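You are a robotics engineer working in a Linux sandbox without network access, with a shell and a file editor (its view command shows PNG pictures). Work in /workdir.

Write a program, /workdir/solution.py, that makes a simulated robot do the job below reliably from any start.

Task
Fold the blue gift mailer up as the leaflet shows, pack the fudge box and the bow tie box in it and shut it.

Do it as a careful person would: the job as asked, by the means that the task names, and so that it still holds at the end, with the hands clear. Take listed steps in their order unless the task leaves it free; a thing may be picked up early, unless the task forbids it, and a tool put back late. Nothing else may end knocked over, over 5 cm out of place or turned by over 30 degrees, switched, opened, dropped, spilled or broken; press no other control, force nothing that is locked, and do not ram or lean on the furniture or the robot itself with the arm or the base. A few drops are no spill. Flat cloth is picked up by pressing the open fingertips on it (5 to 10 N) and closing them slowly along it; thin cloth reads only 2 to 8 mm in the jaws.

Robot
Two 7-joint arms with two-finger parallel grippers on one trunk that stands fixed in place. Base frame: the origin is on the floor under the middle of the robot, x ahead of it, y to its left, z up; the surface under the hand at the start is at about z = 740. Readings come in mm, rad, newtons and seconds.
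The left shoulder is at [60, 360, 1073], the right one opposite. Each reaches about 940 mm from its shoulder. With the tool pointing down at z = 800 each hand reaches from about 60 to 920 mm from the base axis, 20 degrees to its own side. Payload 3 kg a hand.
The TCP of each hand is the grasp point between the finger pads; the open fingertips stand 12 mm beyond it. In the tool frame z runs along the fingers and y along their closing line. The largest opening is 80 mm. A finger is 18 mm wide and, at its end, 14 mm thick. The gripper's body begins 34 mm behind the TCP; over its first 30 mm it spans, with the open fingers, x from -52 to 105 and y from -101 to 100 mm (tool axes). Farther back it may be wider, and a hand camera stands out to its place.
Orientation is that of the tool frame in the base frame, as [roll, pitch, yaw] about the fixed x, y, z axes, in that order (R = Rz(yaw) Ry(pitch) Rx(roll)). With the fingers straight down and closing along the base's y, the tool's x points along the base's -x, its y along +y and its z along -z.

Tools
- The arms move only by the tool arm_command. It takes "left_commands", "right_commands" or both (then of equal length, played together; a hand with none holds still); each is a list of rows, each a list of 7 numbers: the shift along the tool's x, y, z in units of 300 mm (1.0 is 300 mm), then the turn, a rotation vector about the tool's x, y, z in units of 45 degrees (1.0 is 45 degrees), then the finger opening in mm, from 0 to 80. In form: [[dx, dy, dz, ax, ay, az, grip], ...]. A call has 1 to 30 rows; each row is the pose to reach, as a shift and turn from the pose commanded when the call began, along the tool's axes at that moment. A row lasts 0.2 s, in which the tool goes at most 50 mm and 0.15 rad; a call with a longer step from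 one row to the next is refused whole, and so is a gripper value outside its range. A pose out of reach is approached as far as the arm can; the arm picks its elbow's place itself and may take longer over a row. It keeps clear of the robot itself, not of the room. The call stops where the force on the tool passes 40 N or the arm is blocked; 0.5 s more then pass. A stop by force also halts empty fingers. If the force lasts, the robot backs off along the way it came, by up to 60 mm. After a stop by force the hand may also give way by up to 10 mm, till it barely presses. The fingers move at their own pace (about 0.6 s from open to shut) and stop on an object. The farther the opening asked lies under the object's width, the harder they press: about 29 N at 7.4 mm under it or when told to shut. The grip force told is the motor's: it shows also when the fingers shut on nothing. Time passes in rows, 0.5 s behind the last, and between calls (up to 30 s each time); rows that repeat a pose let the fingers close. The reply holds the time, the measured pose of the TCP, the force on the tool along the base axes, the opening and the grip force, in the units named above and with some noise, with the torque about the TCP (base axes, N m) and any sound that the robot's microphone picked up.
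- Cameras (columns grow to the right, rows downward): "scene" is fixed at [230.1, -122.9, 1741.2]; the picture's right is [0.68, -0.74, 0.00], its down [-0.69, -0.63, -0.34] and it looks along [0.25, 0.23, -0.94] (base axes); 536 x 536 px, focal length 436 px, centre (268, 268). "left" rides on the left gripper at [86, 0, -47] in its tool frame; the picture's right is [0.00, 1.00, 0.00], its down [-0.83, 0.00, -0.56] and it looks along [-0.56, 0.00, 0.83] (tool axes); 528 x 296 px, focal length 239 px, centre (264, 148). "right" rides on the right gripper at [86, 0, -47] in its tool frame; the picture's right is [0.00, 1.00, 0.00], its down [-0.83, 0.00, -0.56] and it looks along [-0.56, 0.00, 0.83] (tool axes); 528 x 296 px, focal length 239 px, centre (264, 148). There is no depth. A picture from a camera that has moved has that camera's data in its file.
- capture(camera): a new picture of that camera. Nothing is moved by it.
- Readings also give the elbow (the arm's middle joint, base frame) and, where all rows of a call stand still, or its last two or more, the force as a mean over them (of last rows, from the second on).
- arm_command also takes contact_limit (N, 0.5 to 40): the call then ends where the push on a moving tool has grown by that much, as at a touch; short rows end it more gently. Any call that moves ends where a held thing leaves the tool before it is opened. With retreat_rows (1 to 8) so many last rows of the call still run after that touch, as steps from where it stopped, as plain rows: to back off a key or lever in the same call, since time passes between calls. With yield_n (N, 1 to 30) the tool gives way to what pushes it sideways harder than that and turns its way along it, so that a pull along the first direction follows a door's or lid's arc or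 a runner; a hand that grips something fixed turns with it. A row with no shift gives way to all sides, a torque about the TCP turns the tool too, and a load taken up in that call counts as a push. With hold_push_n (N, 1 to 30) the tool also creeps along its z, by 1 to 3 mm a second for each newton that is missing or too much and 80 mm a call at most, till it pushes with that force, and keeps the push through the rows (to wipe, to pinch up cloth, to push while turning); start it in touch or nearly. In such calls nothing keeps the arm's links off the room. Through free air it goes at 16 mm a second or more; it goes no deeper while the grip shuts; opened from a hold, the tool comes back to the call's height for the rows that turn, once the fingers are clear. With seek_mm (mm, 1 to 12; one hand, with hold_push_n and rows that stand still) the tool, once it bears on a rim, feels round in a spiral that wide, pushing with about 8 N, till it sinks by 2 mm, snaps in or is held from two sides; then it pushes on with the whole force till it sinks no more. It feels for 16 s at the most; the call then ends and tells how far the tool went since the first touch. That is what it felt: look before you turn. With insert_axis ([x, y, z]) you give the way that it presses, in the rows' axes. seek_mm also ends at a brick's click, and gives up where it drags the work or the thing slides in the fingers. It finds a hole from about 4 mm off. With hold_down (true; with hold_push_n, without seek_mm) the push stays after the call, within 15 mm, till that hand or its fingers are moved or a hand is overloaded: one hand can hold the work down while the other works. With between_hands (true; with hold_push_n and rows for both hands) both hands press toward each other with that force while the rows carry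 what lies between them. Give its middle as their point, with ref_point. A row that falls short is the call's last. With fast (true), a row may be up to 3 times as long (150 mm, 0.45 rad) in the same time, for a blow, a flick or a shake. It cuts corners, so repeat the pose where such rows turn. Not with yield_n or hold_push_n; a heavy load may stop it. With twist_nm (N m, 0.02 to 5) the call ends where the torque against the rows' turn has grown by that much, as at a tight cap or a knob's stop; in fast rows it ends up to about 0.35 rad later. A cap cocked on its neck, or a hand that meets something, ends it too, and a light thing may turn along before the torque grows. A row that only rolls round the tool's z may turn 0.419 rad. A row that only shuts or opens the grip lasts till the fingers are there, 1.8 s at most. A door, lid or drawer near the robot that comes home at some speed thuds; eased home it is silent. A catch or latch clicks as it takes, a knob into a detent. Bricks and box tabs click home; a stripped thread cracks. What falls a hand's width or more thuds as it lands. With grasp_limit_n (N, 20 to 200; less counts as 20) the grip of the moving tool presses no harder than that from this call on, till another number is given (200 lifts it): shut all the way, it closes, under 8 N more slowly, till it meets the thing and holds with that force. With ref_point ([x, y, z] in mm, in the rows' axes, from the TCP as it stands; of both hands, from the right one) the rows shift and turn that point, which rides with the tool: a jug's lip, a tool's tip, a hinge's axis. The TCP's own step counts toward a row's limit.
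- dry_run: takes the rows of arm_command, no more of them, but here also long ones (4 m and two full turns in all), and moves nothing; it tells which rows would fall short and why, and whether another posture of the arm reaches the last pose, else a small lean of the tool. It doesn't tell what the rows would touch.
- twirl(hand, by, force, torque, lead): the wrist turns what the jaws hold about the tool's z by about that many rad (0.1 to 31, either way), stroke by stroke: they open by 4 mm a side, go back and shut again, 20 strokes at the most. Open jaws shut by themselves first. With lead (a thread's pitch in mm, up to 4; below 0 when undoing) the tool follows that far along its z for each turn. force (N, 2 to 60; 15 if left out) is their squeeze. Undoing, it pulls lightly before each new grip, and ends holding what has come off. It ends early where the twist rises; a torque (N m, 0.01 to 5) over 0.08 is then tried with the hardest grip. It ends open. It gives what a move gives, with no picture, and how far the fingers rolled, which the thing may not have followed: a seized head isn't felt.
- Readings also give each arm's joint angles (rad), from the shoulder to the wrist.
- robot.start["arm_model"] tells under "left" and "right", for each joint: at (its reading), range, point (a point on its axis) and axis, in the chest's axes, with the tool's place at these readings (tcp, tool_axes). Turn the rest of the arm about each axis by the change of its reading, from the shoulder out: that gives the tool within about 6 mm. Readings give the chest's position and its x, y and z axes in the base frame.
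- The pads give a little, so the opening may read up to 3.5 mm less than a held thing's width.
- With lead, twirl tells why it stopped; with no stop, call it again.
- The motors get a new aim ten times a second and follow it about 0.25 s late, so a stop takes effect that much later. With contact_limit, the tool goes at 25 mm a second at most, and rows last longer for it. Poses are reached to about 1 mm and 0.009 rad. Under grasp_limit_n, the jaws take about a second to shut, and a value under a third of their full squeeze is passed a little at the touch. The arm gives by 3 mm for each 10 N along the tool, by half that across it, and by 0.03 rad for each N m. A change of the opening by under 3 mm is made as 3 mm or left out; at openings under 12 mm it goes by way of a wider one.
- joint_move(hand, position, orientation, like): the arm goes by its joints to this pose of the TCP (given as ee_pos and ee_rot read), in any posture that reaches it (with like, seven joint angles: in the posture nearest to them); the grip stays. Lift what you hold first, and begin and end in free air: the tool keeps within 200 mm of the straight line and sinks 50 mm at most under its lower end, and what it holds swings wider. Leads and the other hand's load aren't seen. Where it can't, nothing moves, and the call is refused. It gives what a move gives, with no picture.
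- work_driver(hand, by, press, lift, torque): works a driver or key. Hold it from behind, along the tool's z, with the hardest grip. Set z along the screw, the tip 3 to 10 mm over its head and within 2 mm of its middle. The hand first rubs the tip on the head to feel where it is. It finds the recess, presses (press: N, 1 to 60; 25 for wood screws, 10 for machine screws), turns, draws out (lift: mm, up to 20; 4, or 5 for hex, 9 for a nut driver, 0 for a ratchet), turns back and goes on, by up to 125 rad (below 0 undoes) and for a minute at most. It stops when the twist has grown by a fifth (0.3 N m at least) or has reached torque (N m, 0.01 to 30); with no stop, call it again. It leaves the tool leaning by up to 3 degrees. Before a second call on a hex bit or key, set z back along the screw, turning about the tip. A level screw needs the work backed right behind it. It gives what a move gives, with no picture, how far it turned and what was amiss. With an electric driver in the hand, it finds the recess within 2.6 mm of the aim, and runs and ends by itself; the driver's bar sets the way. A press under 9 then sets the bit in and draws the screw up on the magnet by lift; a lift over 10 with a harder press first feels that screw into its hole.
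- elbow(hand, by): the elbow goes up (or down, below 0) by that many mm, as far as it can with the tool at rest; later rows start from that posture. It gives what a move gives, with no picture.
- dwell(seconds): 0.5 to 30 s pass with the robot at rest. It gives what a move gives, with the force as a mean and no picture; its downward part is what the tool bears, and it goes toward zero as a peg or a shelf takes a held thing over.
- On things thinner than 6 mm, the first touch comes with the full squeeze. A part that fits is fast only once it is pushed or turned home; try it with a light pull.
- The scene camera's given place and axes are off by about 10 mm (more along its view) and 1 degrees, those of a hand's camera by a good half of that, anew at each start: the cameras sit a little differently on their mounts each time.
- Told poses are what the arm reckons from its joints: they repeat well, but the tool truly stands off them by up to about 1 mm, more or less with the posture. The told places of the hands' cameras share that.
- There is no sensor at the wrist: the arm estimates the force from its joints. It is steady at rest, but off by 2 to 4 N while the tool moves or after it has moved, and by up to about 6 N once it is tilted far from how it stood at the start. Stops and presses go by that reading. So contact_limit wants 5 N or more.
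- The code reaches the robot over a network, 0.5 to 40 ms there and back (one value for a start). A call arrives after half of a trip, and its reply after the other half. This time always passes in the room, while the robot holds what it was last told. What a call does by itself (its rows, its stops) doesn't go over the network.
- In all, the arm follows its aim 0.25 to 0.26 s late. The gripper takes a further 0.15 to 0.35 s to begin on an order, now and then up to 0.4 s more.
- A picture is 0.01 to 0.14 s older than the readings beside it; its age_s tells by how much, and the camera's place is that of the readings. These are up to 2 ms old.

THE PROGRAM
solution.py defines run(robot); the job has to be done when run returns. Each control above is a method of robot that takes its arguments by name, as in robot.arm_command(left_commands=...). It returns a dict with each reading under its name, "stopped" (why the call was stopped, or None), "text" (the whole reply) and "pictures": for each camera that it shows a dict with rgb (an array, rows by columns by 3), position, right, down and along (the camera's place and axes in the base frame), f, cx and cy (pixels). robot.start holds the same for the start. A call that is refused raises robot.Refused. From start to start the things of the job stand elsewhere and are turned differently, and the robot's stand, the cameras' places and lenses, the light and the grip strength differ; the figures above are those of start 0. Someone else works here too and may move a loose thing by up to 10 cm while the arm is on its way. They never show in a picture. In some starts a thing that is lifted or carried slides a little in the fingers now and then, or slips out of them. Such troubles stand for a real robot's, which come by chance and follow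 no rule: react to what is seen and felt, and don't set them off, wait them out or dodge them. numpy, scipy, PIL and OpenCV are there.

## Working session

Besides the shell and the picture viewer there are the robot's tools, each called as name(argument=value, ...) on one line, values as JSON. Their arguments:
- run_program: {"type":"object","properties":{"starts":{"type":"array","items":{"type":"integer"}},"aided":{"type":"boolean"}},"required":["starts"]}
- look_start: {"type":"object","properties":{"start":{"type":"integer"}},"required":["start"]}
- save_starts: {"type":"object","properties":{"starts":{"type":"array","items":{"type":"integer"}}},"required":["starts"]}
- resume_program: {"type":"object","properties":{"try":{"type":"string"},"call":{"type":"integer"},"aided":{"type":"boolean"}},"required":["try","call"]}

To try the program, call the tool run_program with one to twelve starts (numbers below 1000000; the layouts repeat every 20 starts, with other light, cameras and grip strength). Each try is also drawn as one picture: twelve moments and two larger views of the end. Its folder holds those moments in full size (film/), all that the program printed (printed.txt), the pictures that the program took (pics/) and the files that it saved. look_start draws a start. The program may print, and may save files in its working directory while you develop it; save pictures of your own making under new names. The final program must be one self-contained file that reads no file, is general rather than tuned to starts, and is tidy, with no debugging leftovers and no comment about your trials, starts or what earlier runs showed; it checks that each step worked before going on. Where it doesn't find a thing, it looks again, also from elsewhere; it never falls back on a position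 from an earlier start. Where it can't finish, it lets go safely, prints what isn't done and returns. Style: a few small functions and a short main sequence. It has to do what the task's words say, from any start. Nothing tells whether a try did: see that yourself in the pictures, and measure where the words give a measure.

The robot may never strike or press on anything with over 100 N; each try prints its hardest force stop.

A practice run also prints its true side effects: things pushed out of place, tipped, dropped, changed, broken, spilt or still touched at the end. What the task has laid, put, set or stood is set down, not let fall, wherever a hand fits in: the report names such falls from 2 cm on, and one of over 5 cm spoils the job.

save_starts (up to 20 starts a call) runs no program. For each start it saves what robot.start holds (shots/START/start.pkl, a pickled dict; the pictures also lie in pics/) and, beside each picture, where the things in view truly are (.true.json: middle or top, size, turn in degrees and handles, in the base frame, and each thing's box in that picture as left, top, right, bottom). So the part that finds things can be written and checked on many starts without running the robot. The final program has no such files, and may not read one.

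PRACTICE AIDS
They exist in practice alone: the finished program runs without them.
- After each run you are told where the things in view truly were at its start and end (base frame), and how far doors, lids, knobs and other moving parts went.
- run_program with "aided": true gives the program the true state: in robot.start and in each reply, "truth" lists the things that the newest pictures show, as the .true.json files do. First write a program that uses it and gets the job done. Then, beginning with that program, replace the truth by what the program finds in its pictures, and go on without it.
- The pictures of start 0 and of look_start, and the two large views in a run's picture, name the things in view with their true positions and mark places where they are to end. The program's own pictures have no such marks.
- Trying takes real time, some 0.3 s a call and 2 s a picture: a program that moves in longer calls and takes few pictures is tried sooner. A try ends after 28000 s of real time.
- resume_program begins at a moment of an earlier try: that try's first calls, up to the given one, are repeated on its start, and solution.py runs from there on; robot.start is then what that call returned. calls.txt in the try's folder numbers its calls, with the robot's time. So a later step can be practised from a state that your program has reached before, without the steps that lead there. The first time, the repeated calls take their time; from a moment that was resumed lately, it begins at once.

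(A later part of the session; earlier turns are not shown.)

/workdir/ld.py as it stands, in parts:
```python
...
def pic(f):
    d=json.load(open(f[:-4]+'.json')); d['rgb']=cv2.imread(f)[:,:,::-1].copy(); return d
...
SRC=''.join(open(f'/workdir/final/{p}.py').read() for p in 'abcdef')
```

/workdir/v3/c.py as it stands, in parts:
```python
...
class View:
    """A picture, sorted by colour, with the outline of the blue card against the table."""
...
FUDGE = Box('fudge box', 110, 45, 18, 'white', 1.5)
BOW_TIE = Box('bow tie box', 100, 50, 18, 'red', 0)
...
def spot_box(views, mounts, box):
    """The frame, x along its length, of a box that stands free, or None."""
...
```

View /workdir/chk.png

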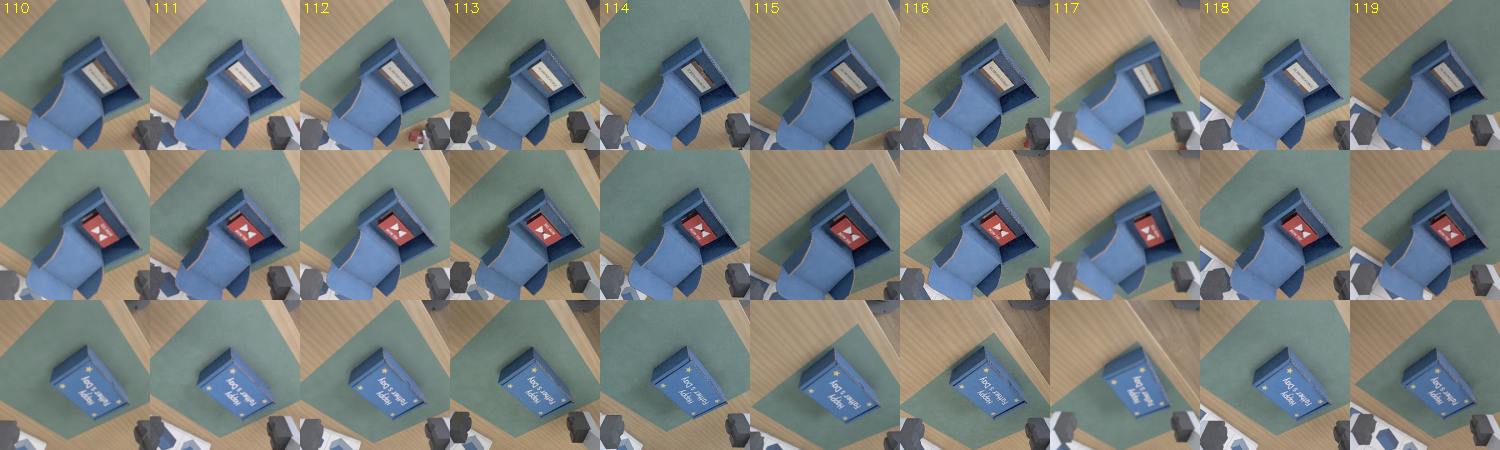

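```bash
cd /workdir; cat ld.py; cat > t_m.py <<'EOF'
from ld import *
exec(SRC)
import os
for s in (110,111,112,115,116,118):
    print('start',s)
    for f in sorted(glob.glob(f'runs/110_start{s}/pics/*.png')):
        cam=f[:-4].split('_')[-1]
        if cam=='scene': continue
        P=pic(f); z=P['position'][2]
        if 915<z<960:
            box=FUDGE if cam=='right' else BOW_TIE
            sp=spot_box([View(cam,P)],{cam:np.zeros(6)},box)
            print('  ',os.path.basename(f),box.name,None if sp is None else np.round(sp.place))
        elif z<825: print('  ',os.path.basename(f),'gripped')
EOF
python3 t_m.py; cat final/b.py
```

```text
import json,glob,pickle,cv2,numpy as np
np.set_printoptions(precision=2,suppress=True,linewidth=200)
def pic(f):
    d=json.load(open(f[:-4]+'.json')); d['rgb']=cv2.imread(f)[:,:,::-1].copy(); return d
def start(i):
    s=pickle.load(open(f'/workdir/shots/{i}/start.pkl','rb')); T={}
    for f in glob.glob(f'/workdir/shots/{i}/**/*.true.json',recursive=True):
        d=json.load(open(f))
        for t in (d if isinstance(d,list) else d.get('things',[])): T[t['name']]=t
    return s,T
SRC=''.join(open(f'/workdir/final/{p}.py').read() for p in 'abcdef')
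start 110
   020_right.png fudge box [ 472. -365.   62.]
   025_right.png gripped
   042_left.png bow tie box [508. 328.  80.]
   047_left.png gripped
   061_left.png bow tie box None
   062_right.png fudge box None
   514_right.png fudge box [ 468. -341.  180.]
   543_right.png fudge box [ 463. -397.  177.]
   547_right.png gripped
   573_left.png bow tie box [480. 350. 180.]
   577_left.png gripped
start 111
   026_left.png bow tie box None
   027_right.png fudge box None
   487_right.png fudge box [ 458. -405.   88.]
   518_right.png fudge box [ 422. -323.   87.]
   522_right.png gripped
   547_left.png bow tie box [432. 340. 180.]
   551_left.png gripped
start 112
   026_right.png fudge box [ 479. -339.  102.]
   031_right.png gripped
   048_left.png bow tie box [486. 329. 135.]
   507_right.png fudge box [ 468. -340.    0.]
   511_right.png gripped
   537_left.png bow tie box [551. 321. 135.]
   541_left.png gripped
start 115
   020_right.png fudge box [ 513. -270.    2.]
   025_right.png gripped
   042_left.png bow tie box None
   043_right.png fudge box None
   498_right.png fudge box [ 469. -336.  180.]
   529_right.png fudge box [ 382. -316.  180.]
   533_right.png gripped
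   559_left.png bow tie box [483. 365.  79.]
   563_left.png gripped
start 116
   020_right.png fudge box [ 486. -298.   15.]
   025_right.png gripped
   042_left.png bow tie box None
   043_right.png fudge box None
   498_right.png fudge box [ 474. -336.  180.]
   502_right.png gripped
   537_right.png fudge box [ 458. -235.   76.]
   541_right.png gripped
   566_left.png bow tie box [541. 418. 114.]
   570_left.png gripped
start 118
   026_left.png bow tie box [397. 325.   4.]
   031_left.png gripped
   045_left.png bow tie box None
   046_right.png fudge box None
   504_right.png fudge box [ 455. -364.    0.]
   530_right.png fudge box [ 396. -329.    0.]
   534_right.png gripped
   560_left.png bow tie box [462. 346. 180.]
   564_left.png gripped
# ---------------------------------------------------------------- arms

def arm_points(model, angles):
    """The tool's place and axes and a point of each joint, from the chest."""
    R, t, points = np.eye(3), np.zeros(3), []
    for at, point, axis, angle in zip(model['at'], model['point'], model['axis'], angles):
        points.append(R @ point + t)
        Q = R @ turn(axis, np.degrees(angle - at))
        R, t = Q, t + (R - Q) @ point
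    return R @ model['tcp'] + t, R @ np.transpose(model['tool_axes']), points


def arm_angles(model, side, p, R, swivel):
    """Joint angles for a pose, with the elbow swung outward from straight up by the swivel."""
    low, high = np.transpose(model['range']) + [[0.1], [-0.1]]
    low[5] = 0.2
    low[:2], high[0] = ((-2.7, 0.05), 2.7) if swivel > 20 else ((-1.4, -1.5), 1.4)

    def miss(angles):
        tcp, axes, points = arm_points(model, angles)
        along, elbow = points[4] - points[0], points[3] - points[0]
        along = along / np.linalg.norm(along)
        up = Z - along * along[2]
        swung = np.arctan2(side * elbow @ np.cross(up, along), elbow @ up)
        return np.r_[(tcp - p) / 50, 3 * rotvec(axes.T @ R), swung - np.radians(swivel)]

    guesses = [[-swivel / 70, 0.3 + swivel / 100, swivel / 50, 2.2, wrist, 0.9, roll]
               for wrist in (-1.3, 1.3) for roll in (-2, 0.5)]
    return min((least_squares(miss, guess, bounds=(low, high), max_nfev=30) for guess in guesses),
               key=lambda fit: fit.cost).x


class Arms:
    """Moves the hands through poses in the base frame."""

    def __init__(self, robot):
        self.robot, self.reply = robot, robot.start
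        self.models = robot.start['arm_model']
        self.aim = {hand: self.pose(hand) for hand in HANDS}
        self.clicks = 0

    def pose(self, hand):
        R = Rotation.from_euler('xyz', self.reply[f'{hand}_ee_rot']).as_matrix()
        return Pose(np.array(self.reply[f'{hand}_ee_pos']), R, np.clip(self.reply[f'{hand}_width'], 0, 80))

    def load(self, hand):
        return self.reply[f'{hand}_force'][2]

    def sync(self, *hands):
        for hand in hands:
            self.aim[hand] = self.pose(hand)._replace(grip=self.aim[hand].grip)

    def send(self, rows, **options):
        """Play up to 30 poses a hand in one call."""
        for hand, poses in rows.items():
            p, R, _ = self.aim[hand]
            options[f'{hand}_commands'] = [
                np.r_[(row.p - p) @ R / 300, rotvec(R.T @ row.R) / np.radians(45), row.grip].tolist()
                for row in poses]
        self.reply = self.robot.arm_command(**options)
        self.clicks += str(self.reply.get('heard')).count('click')
        for hand, poses in rows.items():
            self.aim[hand] = poses[-1]
        if self.reply['stopped']:
            self.sync(*HANDS)

    def rows(self, paths, speed, rate):
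        """The paths cut into rows of at most that length and turn (rad), in step with each other."""
        rows = {hand: [self.aim[hand]] for hand in paths}
        for goals in zip(*paths.values()):
            legs = [(rows[hand], rows[hand][-1], goal) for hand, goal in zip(paths, goals)]
            count = int(np.ceil(max(max(1, np.linalg.norm(b.p - a.p) / speed,
                                        np.linalg.norm(rotvec(a.R.T @ b.R)) / rate)
                                    for _, a, b in legs) - 1e-6))
            for poses, a, b in legs:
                poses += [Pose(a.p + k * (b.p - a.p), a.R @ turn(rotvec(a.R.T @ b.R), np.degrees(k)), b.grip)
                          for k in np.arange(1, count + 1) / count]
        return {hand: poses[1:] for hand, poses in rows.items()}

    def lags(self, hand):
        now, aim = self.pose(hand), self.aim[hand]
        return np.linalg.norm(now.p - aim.p) > 14 or np.linalg.norm(rotvec(now.R.T @ aim.R)) > 0.09

    def move(self, paths, speed=45, rate=0.14, hold=0, carrying=False):
        """Move one hand or both along their poses, and stay at the last for some rows.

        Card that slides off the pads ends a call like a dropped load, so such a stop only
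        counts while carrying.
        """
        rows = {hand: poses + poses[-1:] * hold for hand, poses in self.rows(paths, speed, rate).items()}
        while any(rows.values()):
            self.send({hand: poses[:30] for hand, poses in rows.items()})
            stop = self.reply['stopped']
            slid = re.search(r'row (\d+).*left the tool', stop or '')
            if stop and (carrying or not slid):
                raise Stuck(stop)
            if any(map(self.lags, rows)):
                raise Stuck('a hand fell short of its aim')
            rows = {hand: poses[max(int(slid[1]) - 1, 1) if slid else 30:] for hand, poses in rows.items()}

    def go(self, hand, poses, **pace):
        self.move({hand: poses}, **pace)

    def approach(self, hand, poses, speed=30):
        """Move through free air, so that the next move starts from where the hand truly is."""
        self.go(hand, poses, speed=speed)
        self.sync(hand)

    def shift(self, hand, by, **pace):
        self.go(hand, [self.aim[hand]._replace(p=self.aim[hand].p + by)], **pace)

    def grip(self, hand, opening):
        """Set the fingers and tell the opening they reach."""
        self.send({hand: [self.aim[hand]._replace(grip=opening)] * 4})
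        return self.pose(hand).grip

    def bear(self, hand, force, zero, step=6.0):
        """Sink until the hand presses down with that force."""
        lowest = self.aim[hand].p[2] - 20
        while (missing := force - (self.load(hand) - zero)) > 2:
            if self.aim[hand].p[2] < lowest:
                raise Stuck('nothing bears the hand')
            self.shift(hand, -np.clip(0.35 * missing, 1, step) * Z, speed=2.5, hold=1)

    def push(self, hand, force, grip, rocks):
        """Press with the palm while rocking through those angles."""
        p, R, _ = self.aim[hand]
        self.send({hand: [Pose(p, R @ turn(Y, angle), grip) for angle in rocks]},
                  hold_push_n=force, ref_point=[0, 0, -34])
        self.sync(hand)

    def wait(self, seconds):
        self.reply = self.robot.dwell(seconds=seconds)

    def posture(self, hand, pose, swivel):
        """Go to a place in free air and take up the pose there with a chosen elbow."""
        self.go(hand, [pose._replace(R=self.aim[hand].R)])
        angles = arm_angles(self.models[hand], SIDE[hand], pose.p - self.reply['chest position'], pose.R, swivel)
        self.reply = self.robot.joint_move(hand=hand, position=pose.p.tolist(), like=angles.tolist(),
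                                           orientation=Rotation.from_matrix(pose.R).as_euler('xyz').tolist())
        self.sync(hand)

    def bend_wrist(self, hand):
        """Lower the elbow if the wrist is nearly straight, where it would follow poorly."""
        if self.reply[f'{hand}_joint angles'][5] < 0.7:
            self.reply = self.robot.elbow(hand=hand, by=-120.0)
            self.sync(hand)

    def let_go(self, hand, opening=0, back=110):
        """Take the load off, open the fingers at least that far and draw the hand back."""
        self.shift(hand, 3 * Z, speed=3)
        if opening > self.aim[hand].grip:
            self.grip(hand, opening)
        self.shift(hand, 12 * Z, speed=5)
        self.shift(hand, -back * self.aim[hand].R[:, 2], speed=25)
        self.sync(hand)
```

```bash
cd /workdir; grep -v "s arm_command$\|s capture$\|s joint_move$\|s dwell$\|s elbow$" runs/110_start110/calls.txt runs/110_start116/calls.txt | head; cat runs/110_start110/printed.txt; sed -n 497,540p runs/110_start116/calls.txt | tr '\n' ';'; echo; ls runs/110_start116/pics | grep png | awk -F_ '$1>=497 && $1<=541' | tr '\n' ' '; cat mont.py; cat final/e.py
```

```text
Trouble while trying to pack the fudge box: the fingers came down on the fudge box
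The mailer is folded, packed and shut.
497 838.7 s arm_command;498 838.7 s capture;499 838.9 s capture;500 840.6 s arm_command;501 843.8 s arm_command;502 845.7 s arm_command;503 845.7 s capture;504 846.7 s arm_command;505 848.8 s arm_command;506 848.8 s capture;507 849.0 s capture;508 851.3 s arm_command;509 854.0 s joint_move;510 858.1 s arm_command;511 863.6 s arm_command;512 865.3 s arm_command;513 866.6 s arm_command;514 868.1 s arm_command;515 870.3 s arm_command;516 870.4 s capture;517 870.6 s capture;518 870.7 s capture;519 873.0 s arm_command;520 875.7 s joint_move;521 877.0 s arm_command;522 878.9 s joint_move;523 880.2 s arm_command;524 880.2 s capture;525 880.4 s capture;526 883.6 s arm_command;527 883.6 s capture;528 883.8 s capture;529 885.4 s arm_command;530 889.1 s arm_command;531 890.9 s arm_command;532 890.9 s capture;533 891.9 s arm_command;534 894.0 s arm_command;535 894.0 s capture;536 894.2 s capture;537 895.7 s arm_command;538 897.6 s joint_move;539 903.5 s arm_command;540 909.0 s arm_command;
497_scene.png 498_right.png 502_right.png 505_scene.png 506_left.png 522_scene.png 523_left.png 524_right.png 530_scene.png 531_left.png 533_scene.png 534_right.png 536_scene.png 537_right.png 541_right.png import sys
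from PIL import Image
# usage: mont.py out cols scale rot files...
out,cols,sc,rot=sys.argv[1],int(sys.argv[2]),float(sys.argv[3]),int(sys.argv[4])
ims=[Image.open(f).convert('RGB').rotate(rot) for f in sys.argv[5:]]
ims=[i.resize((int(i.width*sc),int(i.height*sc)),Image.LANCZOS) for i in ims]
w=max(i.width for i in ims);h=max(i.height for i in ims)
W=Image.new('RGB',(w*cols,h*((len(ims)+cols-1)//cols)))
for k,i in enumerate(ims): W.paste(i,(w*(k%cols),h*(k//cols)))
W.save(out)
# ---------------------------------------------------------------- front and back walls

def pad_poses(mailer, hinge, outward, spin=0):
    """Poses of the open hand by its outer pad's distance from a hinge, its height and its lean."""
    def pose(reach, height, lean=15):
        R = turn(np.cross(Z, outward), lean) @ tool(spin)
        return mailer.finger((*hinge, 0) + reach * outward + height * Z, R, 80, outward)
    return pose


def on_face(radius, angle, lean=15):
    """Where the pad's end is when it lies on the outer face of a panel at that angle."""
    cos, sin = cs(angle)
    return radius * cos + HALF_CARD * sin, radius * sin + HALF_CARD * (1 - cos), lean


def under_edge(length, angle, depth, lean=15):
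    """Where the pad's end is when a panel's edge rides that far up the leaning pad."""
    if angle > 90 - lean:
        return on_face(length - depth, angle, lean)
    (reach, height, _), (cos, sin) = on_face(length, angle), cs(lean)
    return reach - depth * sin, max(height - depth * cos, 14 * sin + 2), lean


def on_wing(mailer, wing=68, lid=0, back=0, front=0, radius=24, grip=0):
    """The pose that pinches the right wing with the hinges at those angles."""
    cos, sin = cs(wing)
    pose = mailer.pose((186, -LID_Y - radius * cos, HALF_CARD + radius * sin), tool(0, 33, wing - 90), grip)
    for hinge_x, angle in ((FLOOR_X + WALL, lid), (FLOOR_X, back), (-FLOOR_X, front)):
        pose = mailer.swung(pose, hinge_x, -angle)
    return pose


def take_wing(job):
    """Lift the right wing off the table by friction on its edge, stand it up and pinch it."""
    arms, mailer = job.arms, job.mailer
    pad = pad_poses(mailer, (186, -LID_Y), -Y)
    job.stage('right', x=100)
    pin_from_left(job, 186, 70, 60, 22)
    arms.approach('right', [pad(WING + 8, 90, 3.5), pad(WING + 8, 12, 3.5)])
    arms.go('right', [pad(WING + 8, -2, 3.5)], speed=3)
    table = (arms.pose('right').p - pad(WING + 8, 1, 3.5).p)[2]
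    edge = [pad((WING - 6.5) * cos, table + (WING - 2.9) * sin, 3.5) for cos, sin in map(cs, range(0, 46, 3))]
    arms.go('right', [pad(WING + 8, table, 3.5), edge[0]], speed=2)
    arms.go('right', edge[1:], speed=6, hold=8)
    arms.go('right', edge[-3:-7:-2] + [pad(WING + 8, 24, 3.5)], speed=8)
    arms.go('right', [pad(WING + 6, 5)] + [pad(*under_edge(WING, a, 12)) for a in np.linspace(20, 68, 8)], speed=6)
    reach, height, _ = on_face(24, 68)
    arms.go('right', [mailer.finger((186, -LID_Y - reach, height), tool(0, 33, -22), grip, -Y)
                      for grip in (80, 60, 40, 25, 14, 6)] + [on_wing(mailer)], speed=8, rate=0.1)
    pinch(job, 'right')
    arms.let_go('left', back=140)


def crease_walls(job):
    """Crease both walls' hinges with the wing as a handle, so that their edges stand off the table."""
    if not on_bench(job):
        make_room(job)
        job.look()
    arms, mailer = job.arms, job.mailer
    take_wing(job)
    pin(job, 'left', (-82, 35, 3), tool(0, -12), 76, 18)
    arms.go('right', [on_wing(mailer, front=a, back=min(0.45 * a, 7), lid=min(0.25 * a, 3))
                      for a in range(3, 40, 3)], speed=15, hold=10)
    arms.go('right', [on_wing(mailer, front=a) for a in (35, 30, 25, 20)], speed=20)
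    arms.let_go('left', back=50)
    arms.go('right', [on_wing(mailer, front=a) for a in (12, 8, 4, 0)], speed=15)
    pin(job, 'left', (15, 40, 3), tool(), 76, 14, edge=0, above=57)
    arms.go('right', [on_wing(mailer, back=a, lid=min(0.4 * a, 6)) for a in range(4, 57, 4)], speed=12)
    arms.go('right', [on_wing(mailer, a, 6, 56) for a in range(62, -7, -6)], speed=12, rate=0.1)
    arms.wait(3)
    arms.go('right', [on_wing(mailer, 5, back=a) for a in (50, 44, 38)], speed=20)
    arms.grip('right', 30)
    arms.go('right', [on_wing(mailer, 5, back=38, radius=75, grip=30)], speed=20)
    arms.shift('right', mailer.R @ (-30, -60, 100))
    job.stage('right', x=100)
    arms.let_go('left')


def raise_back(job):
    """Lift the flap's edge and swing the back wall far over, with the lid as its lever."""
    pin_from_left(job, 0, 178, 76, 16)
    arms, length = job.arms, WALL + LID + FLAP
    pad = pad_poses(job.confirm('right'), (FLOOR_X, 10), X, 90)
    arms.approach('right', [pad(length - 10, 190), pad(length - 10, 80)])
    arms.go('right', [pad(*under_edge(length, a, 18)) for a in range(27, 76, 3)], speed=15)
    arms.go('right', [pad(*on_face(210, a, np.interp(a, (75, 120), (15, 0)))) for a in [*range(80, 145, 4), 147]],
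            speed=20)
    arms.wait(SET_SECONDS)
    arms.shift('right', 170 * Z)
    job.release('left')


def raise_front(job):
    """Get the fingers' flanks under the front wall's edge and push it far over."""
    pin_from_left(job, 0, 178, 76, 16)
    arms, mailer = job.arms, job.mailer

    def flank(reach, height, lean=15):
        return mailer.pose((-FLOOR_X - reach, 0, max(height, 6.7)), tool(0, -lean), 40, (-9, 0, 0))

    arms.go('right', [flank(WALL + 8, 150)])
    arms.bend_wrist('right')
    arms.approach('right', [flank(WALL + 8, 26)])
    arms.go('right', [flank(WALL + 4, 7)], speed=5)
    arms.go('right', [flank(*under_edge(WALL, a, 10)) for a in np.linspace(14, 75, 10)]
            + [flank(*on_face(52, a)) for a in range(90, 141, 10)], speed=7)
    arms.go('right', [flank(*on_face(52, 144))], speed=3)
    arms.wait(SET_SECONDS)
    arms.go('right', [flank(*on_face(52, a)) for a in (125, 100, 80)] + [flank(28, 55), flank(38, 130)], speed=25)
    job.release('left')


# ---------------------------------------------------------------- ears

def poker(job, hand):
    """Turn a hand to reach in from its side, and give the pose that puts its far finger at a point."""
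    R = tool(90 * SIDE[hand], lean_y=60 * SIDE[hand])
    job.stage(hand, R, 0)
    return lambda x, y, z, grip=80: job.mailer.finger((x, y * SIDE[hand], z), R, grip, X, 6, 6)


def behind_tab(angle, radius):
    """The middle of a finger behind an ear or wing: how far inward of its panel, and out from its hinge."""
    cos, sin = cs(angle)
    return radius * sin - 9.5 * cos, radius * cos + 9.5 * sin


def fold_ears(job, hand):
    """Push in the front ear and then the back ear on one side."""
    hold_front(job, OTHER[hand], 83)
    job.confirm(hand)
    arms, poke = job.arms, poker(job, hand)

    def ear(end, angle, radius, z, grip=80):
        (inward, out), (cos, sin) = behind_tab(angle, radius), cs(82.5)
        return poke(end * (FLOOR_X + (z * cos - inward) / sin), EAR_Y + out, z, grip)

    def back_ear(angle, grip=4):
        return ear(1, angle, np.interp(angle, (50, 120), (38, 28)), 26, grip)

    arms.approach(hand, [poke(-82, 185, 70), poke(-82, 128, 28)], speed=25)
    arms.go(hand, [ear(-1, a, np.interp(a, (60, 130), (38, 28)), 28) for a in [*range(0, 141, 10), 145]], speed=8)
    arms.wait(SET_SECONDS)
    arms.go(hand, [ear(-1, a, 30, 28) for a in (110, 80)]
            + [poke(-30, 165, 40), poke(88, 165, 40), poke(88, 128, 26)], speed=25)
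    arms.go(hand, [back_ear(a, np.interp(a, (20, 90), (80, 34))) for a in range(0, 91, 10)]
            + [back_ear(100, grip) for grip in (26, 18, 10, 4)], speed=6, hold=2)
    arms.go(hand, [back_ear(a) for a in (110, 120, 130, 140, 147)], speed=8)
    arms.wait(SET_SECONDS)
    arms.go(hand, [back_ear(110), back_ear(80), poke(20, 170, 50, 4)], speed=30)
    job.stage(hand)
    job.release(OTHER[hand], 40)


def straighten_back(job):
    """Push the back wall, which folding its ears has leaned out, forward again by the flap."""
    hold_front(job, 'left', 81)
    mailer = job.confirm('right')

    def flank(angle, radius=210):
        reach, height, _ = on_face(radius, angle)
        return mailer.pose((FLOOR_X + reach, -40, height), tool(), 40, (9, 0, 0))

    start = min(mailer.angles['back'] - 8, 62)
    job.arms.approach('right', [mailer.pose((170, -170, 260), tool(), 40), flank(start, 250), flank(start)], 45)
    job.arms.go('right', [flank(a) for a in (66, 76, 86, 70)], speed=25)
    job.arms.go('right', [flank(68, 270)])
    job.release('left', 40)


# ---------------------------------------------------------------- side walls

def crease_sides(job):
    """Squeeze both side edges between the hands and lift them, so that they stand off the table."""
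    pads = {hand: pad_poses(job.mailer, (0, (BLANK_Y - 60) * s), s * Y) for hand, s in SIDE.items()}

    def both(path, **pace):
        job.arms.move({hand: [pad(*spot, 3.5) for spot in path] for hand, pad in pads.items()}, **pace)

    job.stand_by()
    both([(68, 70), (68, 10)], speed=25)
    job.arms.sync(*HANDS)
    both([(68, 0)], speed=4)
    both([(58, -0.5)], speed=2)
    both([(60 * cos + 1.2 * sin - 2, 60 * sin) for cos, sin in map(cs, range(3, 49, 3))], speed=4, hold=8)
    both([(68, 45), (68, 90)], speed=15)


def raise_side(job, hand):
    """Reach deep under a side's edge and swing its three panels up, till the outer wall stays half up."""
    arms, mailer = job.arms, job.confirm(hand)
    for end in (106, 114, 122):
        pad = pad_poses(mailer, (-12, FLOOR_Y * SIDE[hand]), SIDE[hand] * Y)
        job.stage(hand)
        arms.go(hand, [pad(145, 90, 28)])
        arms.approach(hand, [pad(138, 9, 28)], speed=15)
        arms.go(hand, [pad(112, 9, 28)] + [pad(*on_face(95, a, 28)) for a in np.linspace(13, end, 14)], speed=10)
        arms.wait(2)
        arms.go(hand, [pad(95, 105, 28), pad(110, 150)])
        mailer = job.look([hand], {f'{hand} wall': 50, f'{hand} rim': 5, f'{hand} liner': 16})
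        if mailer.angles[f'{hand} wall'] > 40:
            return
    raise Stuck('the side wall does not stay up')


ROLL_X = -18
CLAMP = 6.7                     # the opening that clamps a double wall
ROLL_WAY = np.array([(190, 85, 240, 56), (140, 112, 196, 62), (88, 118, 138, 48), (62, 104, 108, 40),
                     (54, 87, 96, 42), (54, 62, 95.5, 36), (62, 42, 95.5, 28),
                     (72, 33, 95.5, 26)])       # y and z of the inner finger, then of the outer


def straddle(mailer, s, inner_y, inner_z, outer_y, outer_z):
    """The pose with one finger on the liner and the other behind the outer wall."""
    grip = np.sqrt((outer_y - inner_y) ** 2 + (inner_z - outer_z) ** 2 - 36) - 6
    lean = np.degrees(np.arctan2(inner_z - outer_z, outer_y - inner_y) - np.arctan2(6, grip + 6))
    return mailer.finger((ROLL_X, s * inner_y, inner_z), tool(lean_y=s * lean), min(grip, 80), -s * Y, 6, 6)


def roll_liner(job, hand, midway=None):
    """Curl the liner over the ears into the tray and clamp the double wall."""
    arms, mailer, s = job.arms, job.mailer, SIDE[hand]
    way = [straddle(mailer, s, *spot) for a, b in zip(ROLL_WAY, ROLL_WAY[1:]) for spot in np.linspace(a, b, 4)[1:]]
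    job.stage(hand)
    arms.approach(hand, [straddle(mailer, s, *ROLL_WAY[0] + (0, up, 0, up)) for up in (65, 0)])
    arms.go(hand, way[:6], speed=15, rate=0.08)
    arms.go(hand, way[6:12], speed=8, rate=0.08)
    if midway:
        midway()
    for leg in (way[12:15], way[15:18], way[18:]):
        arms.go(hand, leg, speed=8, rate=0.08)
    arms.go(hand, [mailer.pose((ROLL_X, 88.5 * s, 28), tool(), 15)], speed=3, hold=2)
    clamp_wall(job, hand)


def clamp_wall(job, hand):
    """Shut the fingers on the double wall; rolling them outward lifts tabs that drag on the floor."""
    def clamp(lean):
        return job.mailer.pose((ROLL_X, EAR_Y * SIDE[hand], 25), tool(lean_y=lean * SIDE[hand]), CLAMP)

    job.arms.go(hand, [clamp(0)], speed=3, hold=3)
    for _ in range(3):
        if job.arms.pose(hand).grip > 11.5:
            job.arms.go(hand, [clamp(12), clamp(0)], rate=0.03, hold=1)


def press_home(job, hand):
    """Bear on the rim till both tabs click: clamping brings them over their slots, easing lets them sink."""
    arms = job.arms
    for clamp in (CLAMP, 4, 0, 0, 0, 0):
        if not clamp:
            arms.push(hand, 3, clamp, [0] * 12)
        arms.push(hand, 26, clamp, [0] * 6 + [1, 2, 3, 2, 1, 0, -1, -2, -3, -2, -1, 0, 0])
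        arms.push(hand, 26, CLAMP + 3.5, [0] * 8)
        if arms.clicks >= 2:
            break
    if not arms.clicks:
        raise Stuck('the tabs did not click')
    arms.push(hand, 24, 20, [0] * 8)
    job.release(hand)
    job.release(OTHER[hand], 40)


def swing_held(job, hand, hinge_x, angle):
    """Swing the wall that a hand holds about its hinge."""
    start = job.arms.aim[hand]
    job.arms.go(hand, [job.mailer.swung(start, hinge_x, a) for a in np.linspace(0, angle, 7)[1:]], speed=12)


def fold_first_side(job):
    """The ears only fit under the rim with both walls upright, so the left hand rights each in turn."""
    back = job.mailer.angles['back'] + 0.7 * job.mailer.angles['lid']
    hold_flap(job, 'left', back)
    raise_side(job, 'right')
    roll_liner(job, 'right', lambda: swing_held(job, 'left', FLOOR_X, back - 93))
    drop_flap(job, 'left')
    hold_front(job, 'left', 81)
    swing_held(job, 'left', -FLOOR_X, 7.5)
    press_home(job, 'right')


def fold_second_side(job):
    hold_front(job, 'right', 88)
    raise_side(job, 'left')
    roll_liner(job, 'left')
    press_home(job, 'left')
```

```bash
cd /workdir; P=runs/110_start116/pics; python3 mont.py m116.png 3 0.8 0 $P/502_right.png $P/524_right.png $P/537_right.png; sed -n 505,548p runs/110_start116/calls.txt | tr '\n' ';'; grep -c capture runs/110_start116/calls.txt; ls $P | grep -c png; cat $P/502_right.json
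```

```text
505 848.8 s arm_command;506 848.8 s capture;507 849.0 s capture;508 851.3 s arm_command;509 854.0 s joint_move;510 858.1 s arm_command;511 863.6 s arm_command;512 865.3 s arm_command;513 866.6 s arm_command;514 868.1 s arm_command;515 870.3 s arm_command;516 870.4 s capture;517 870.6 s capture;518 870.7 s capture;519 873.0 s arm_command;520 875.7 s joint_move;521 877.0 s arm_command;522 878.9 s joint_move;523 880.2 s arm_command;524 880.2 s capture;525 880.4 s capture;526 883.6 s arm_command;527 883.6 s capture;528 883.8 s capture;529 885.4 s arm_command;530 889.1 s arm_command;531 890.9 s arm_command;532 890.9 s capture;533 891.9 s arm_command;534 894.0 s arm_command;535 894.0 s capture;536 894.2 s capture;537 895.7 s arm_command;538 897.6 s joint_move;539 903.5 s arm_command;540 909.0 s arm_command;541 910.5 s arm_command;542 911.8 s arm_command;543 913.1 s arm_command;544 915.2 s arm_command;545 915.2 s capture;546 915.5 s capture;547 915.6 s capture;548 917.2 s arm_command;123
126
{"position": [385.1, -336.9, 809.7], "right": [0.0023, 1.0, -0.0028], "down": [0.8247, -0.0002, 0.5656], "along": [0.5656, -0.0037, -0.8247], "f": 239.3, "cx": 264.0, "cy": 148.0, "age_s": 0.105}
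```

View /workdir/m116.png

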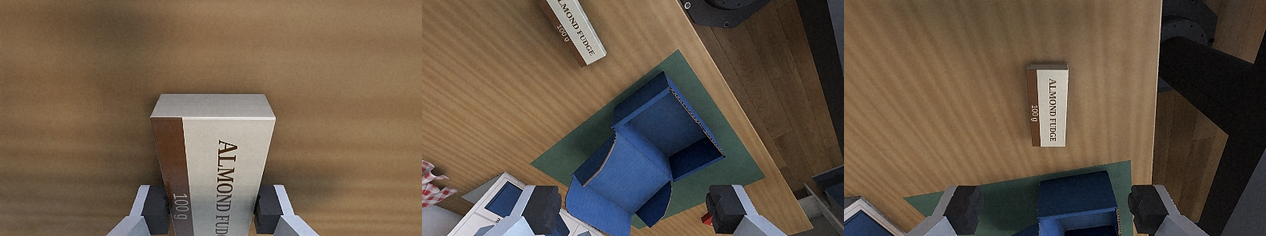

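```bash
cd /workdir; cmp solution.py runs/110_start119/solution.py && echo same; grep -n "open(\|pickle\|truth\|imwrite\|np\.save\|np\.load\|print(\|sleep\|import " solution.py; grep -n "#" solution.py | grep -v -- "-----"
```

```text
same
8:import re
9:from collections import namedtuple
11:import cv2
12:import numpy as np
13:from scipy.ndimage import map_coordinates
14:from scipy.optimize import least_squares
15:from scipy.spatial import cKDTree
16:from scipy.spatial.transform import Rotation
1246:            print(f'The {hand} hand is hindered: {why}')
1258:            print(f'Trouble while trying to {step.name}: {why}')
1274:        print('The mailer is folded, packed and shut.')
1277:        print(f'Stopped: {why}. Not done: ' + ', '.join(step.name for step in steps) + '.')
19:TIP = 12.0                      # from the TCP to the fingertips
21:SET_SECONDS = 4.0               # how long a fold is held
22:WORK_ROOM = 305.0               # what the hands need to either side of the mailer
23:LIFT = 15.0                     # how high over the table a box is carried
24:PACK_X = 2.0                    # where the boxes go in the tray
322:           'white': (0.02, 0.03), 'red': (-0.8, 0.0)}       # log G/R and log B/G
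337:    masks['white'] &= morph(masks['blue'], cv2.MORPH_DILATE, 5) == 0        # blue and wood blur to grey
460:Box = namedtuple('Box', 'name length width height colour contrast')     # least contrast to the table, in blue
989:CLAMP = 6.7                     # the opening that clamps a double wall
992:                     (72, 33, 95.5, 26)])       # y and z of the inner finger, then of the outer
```

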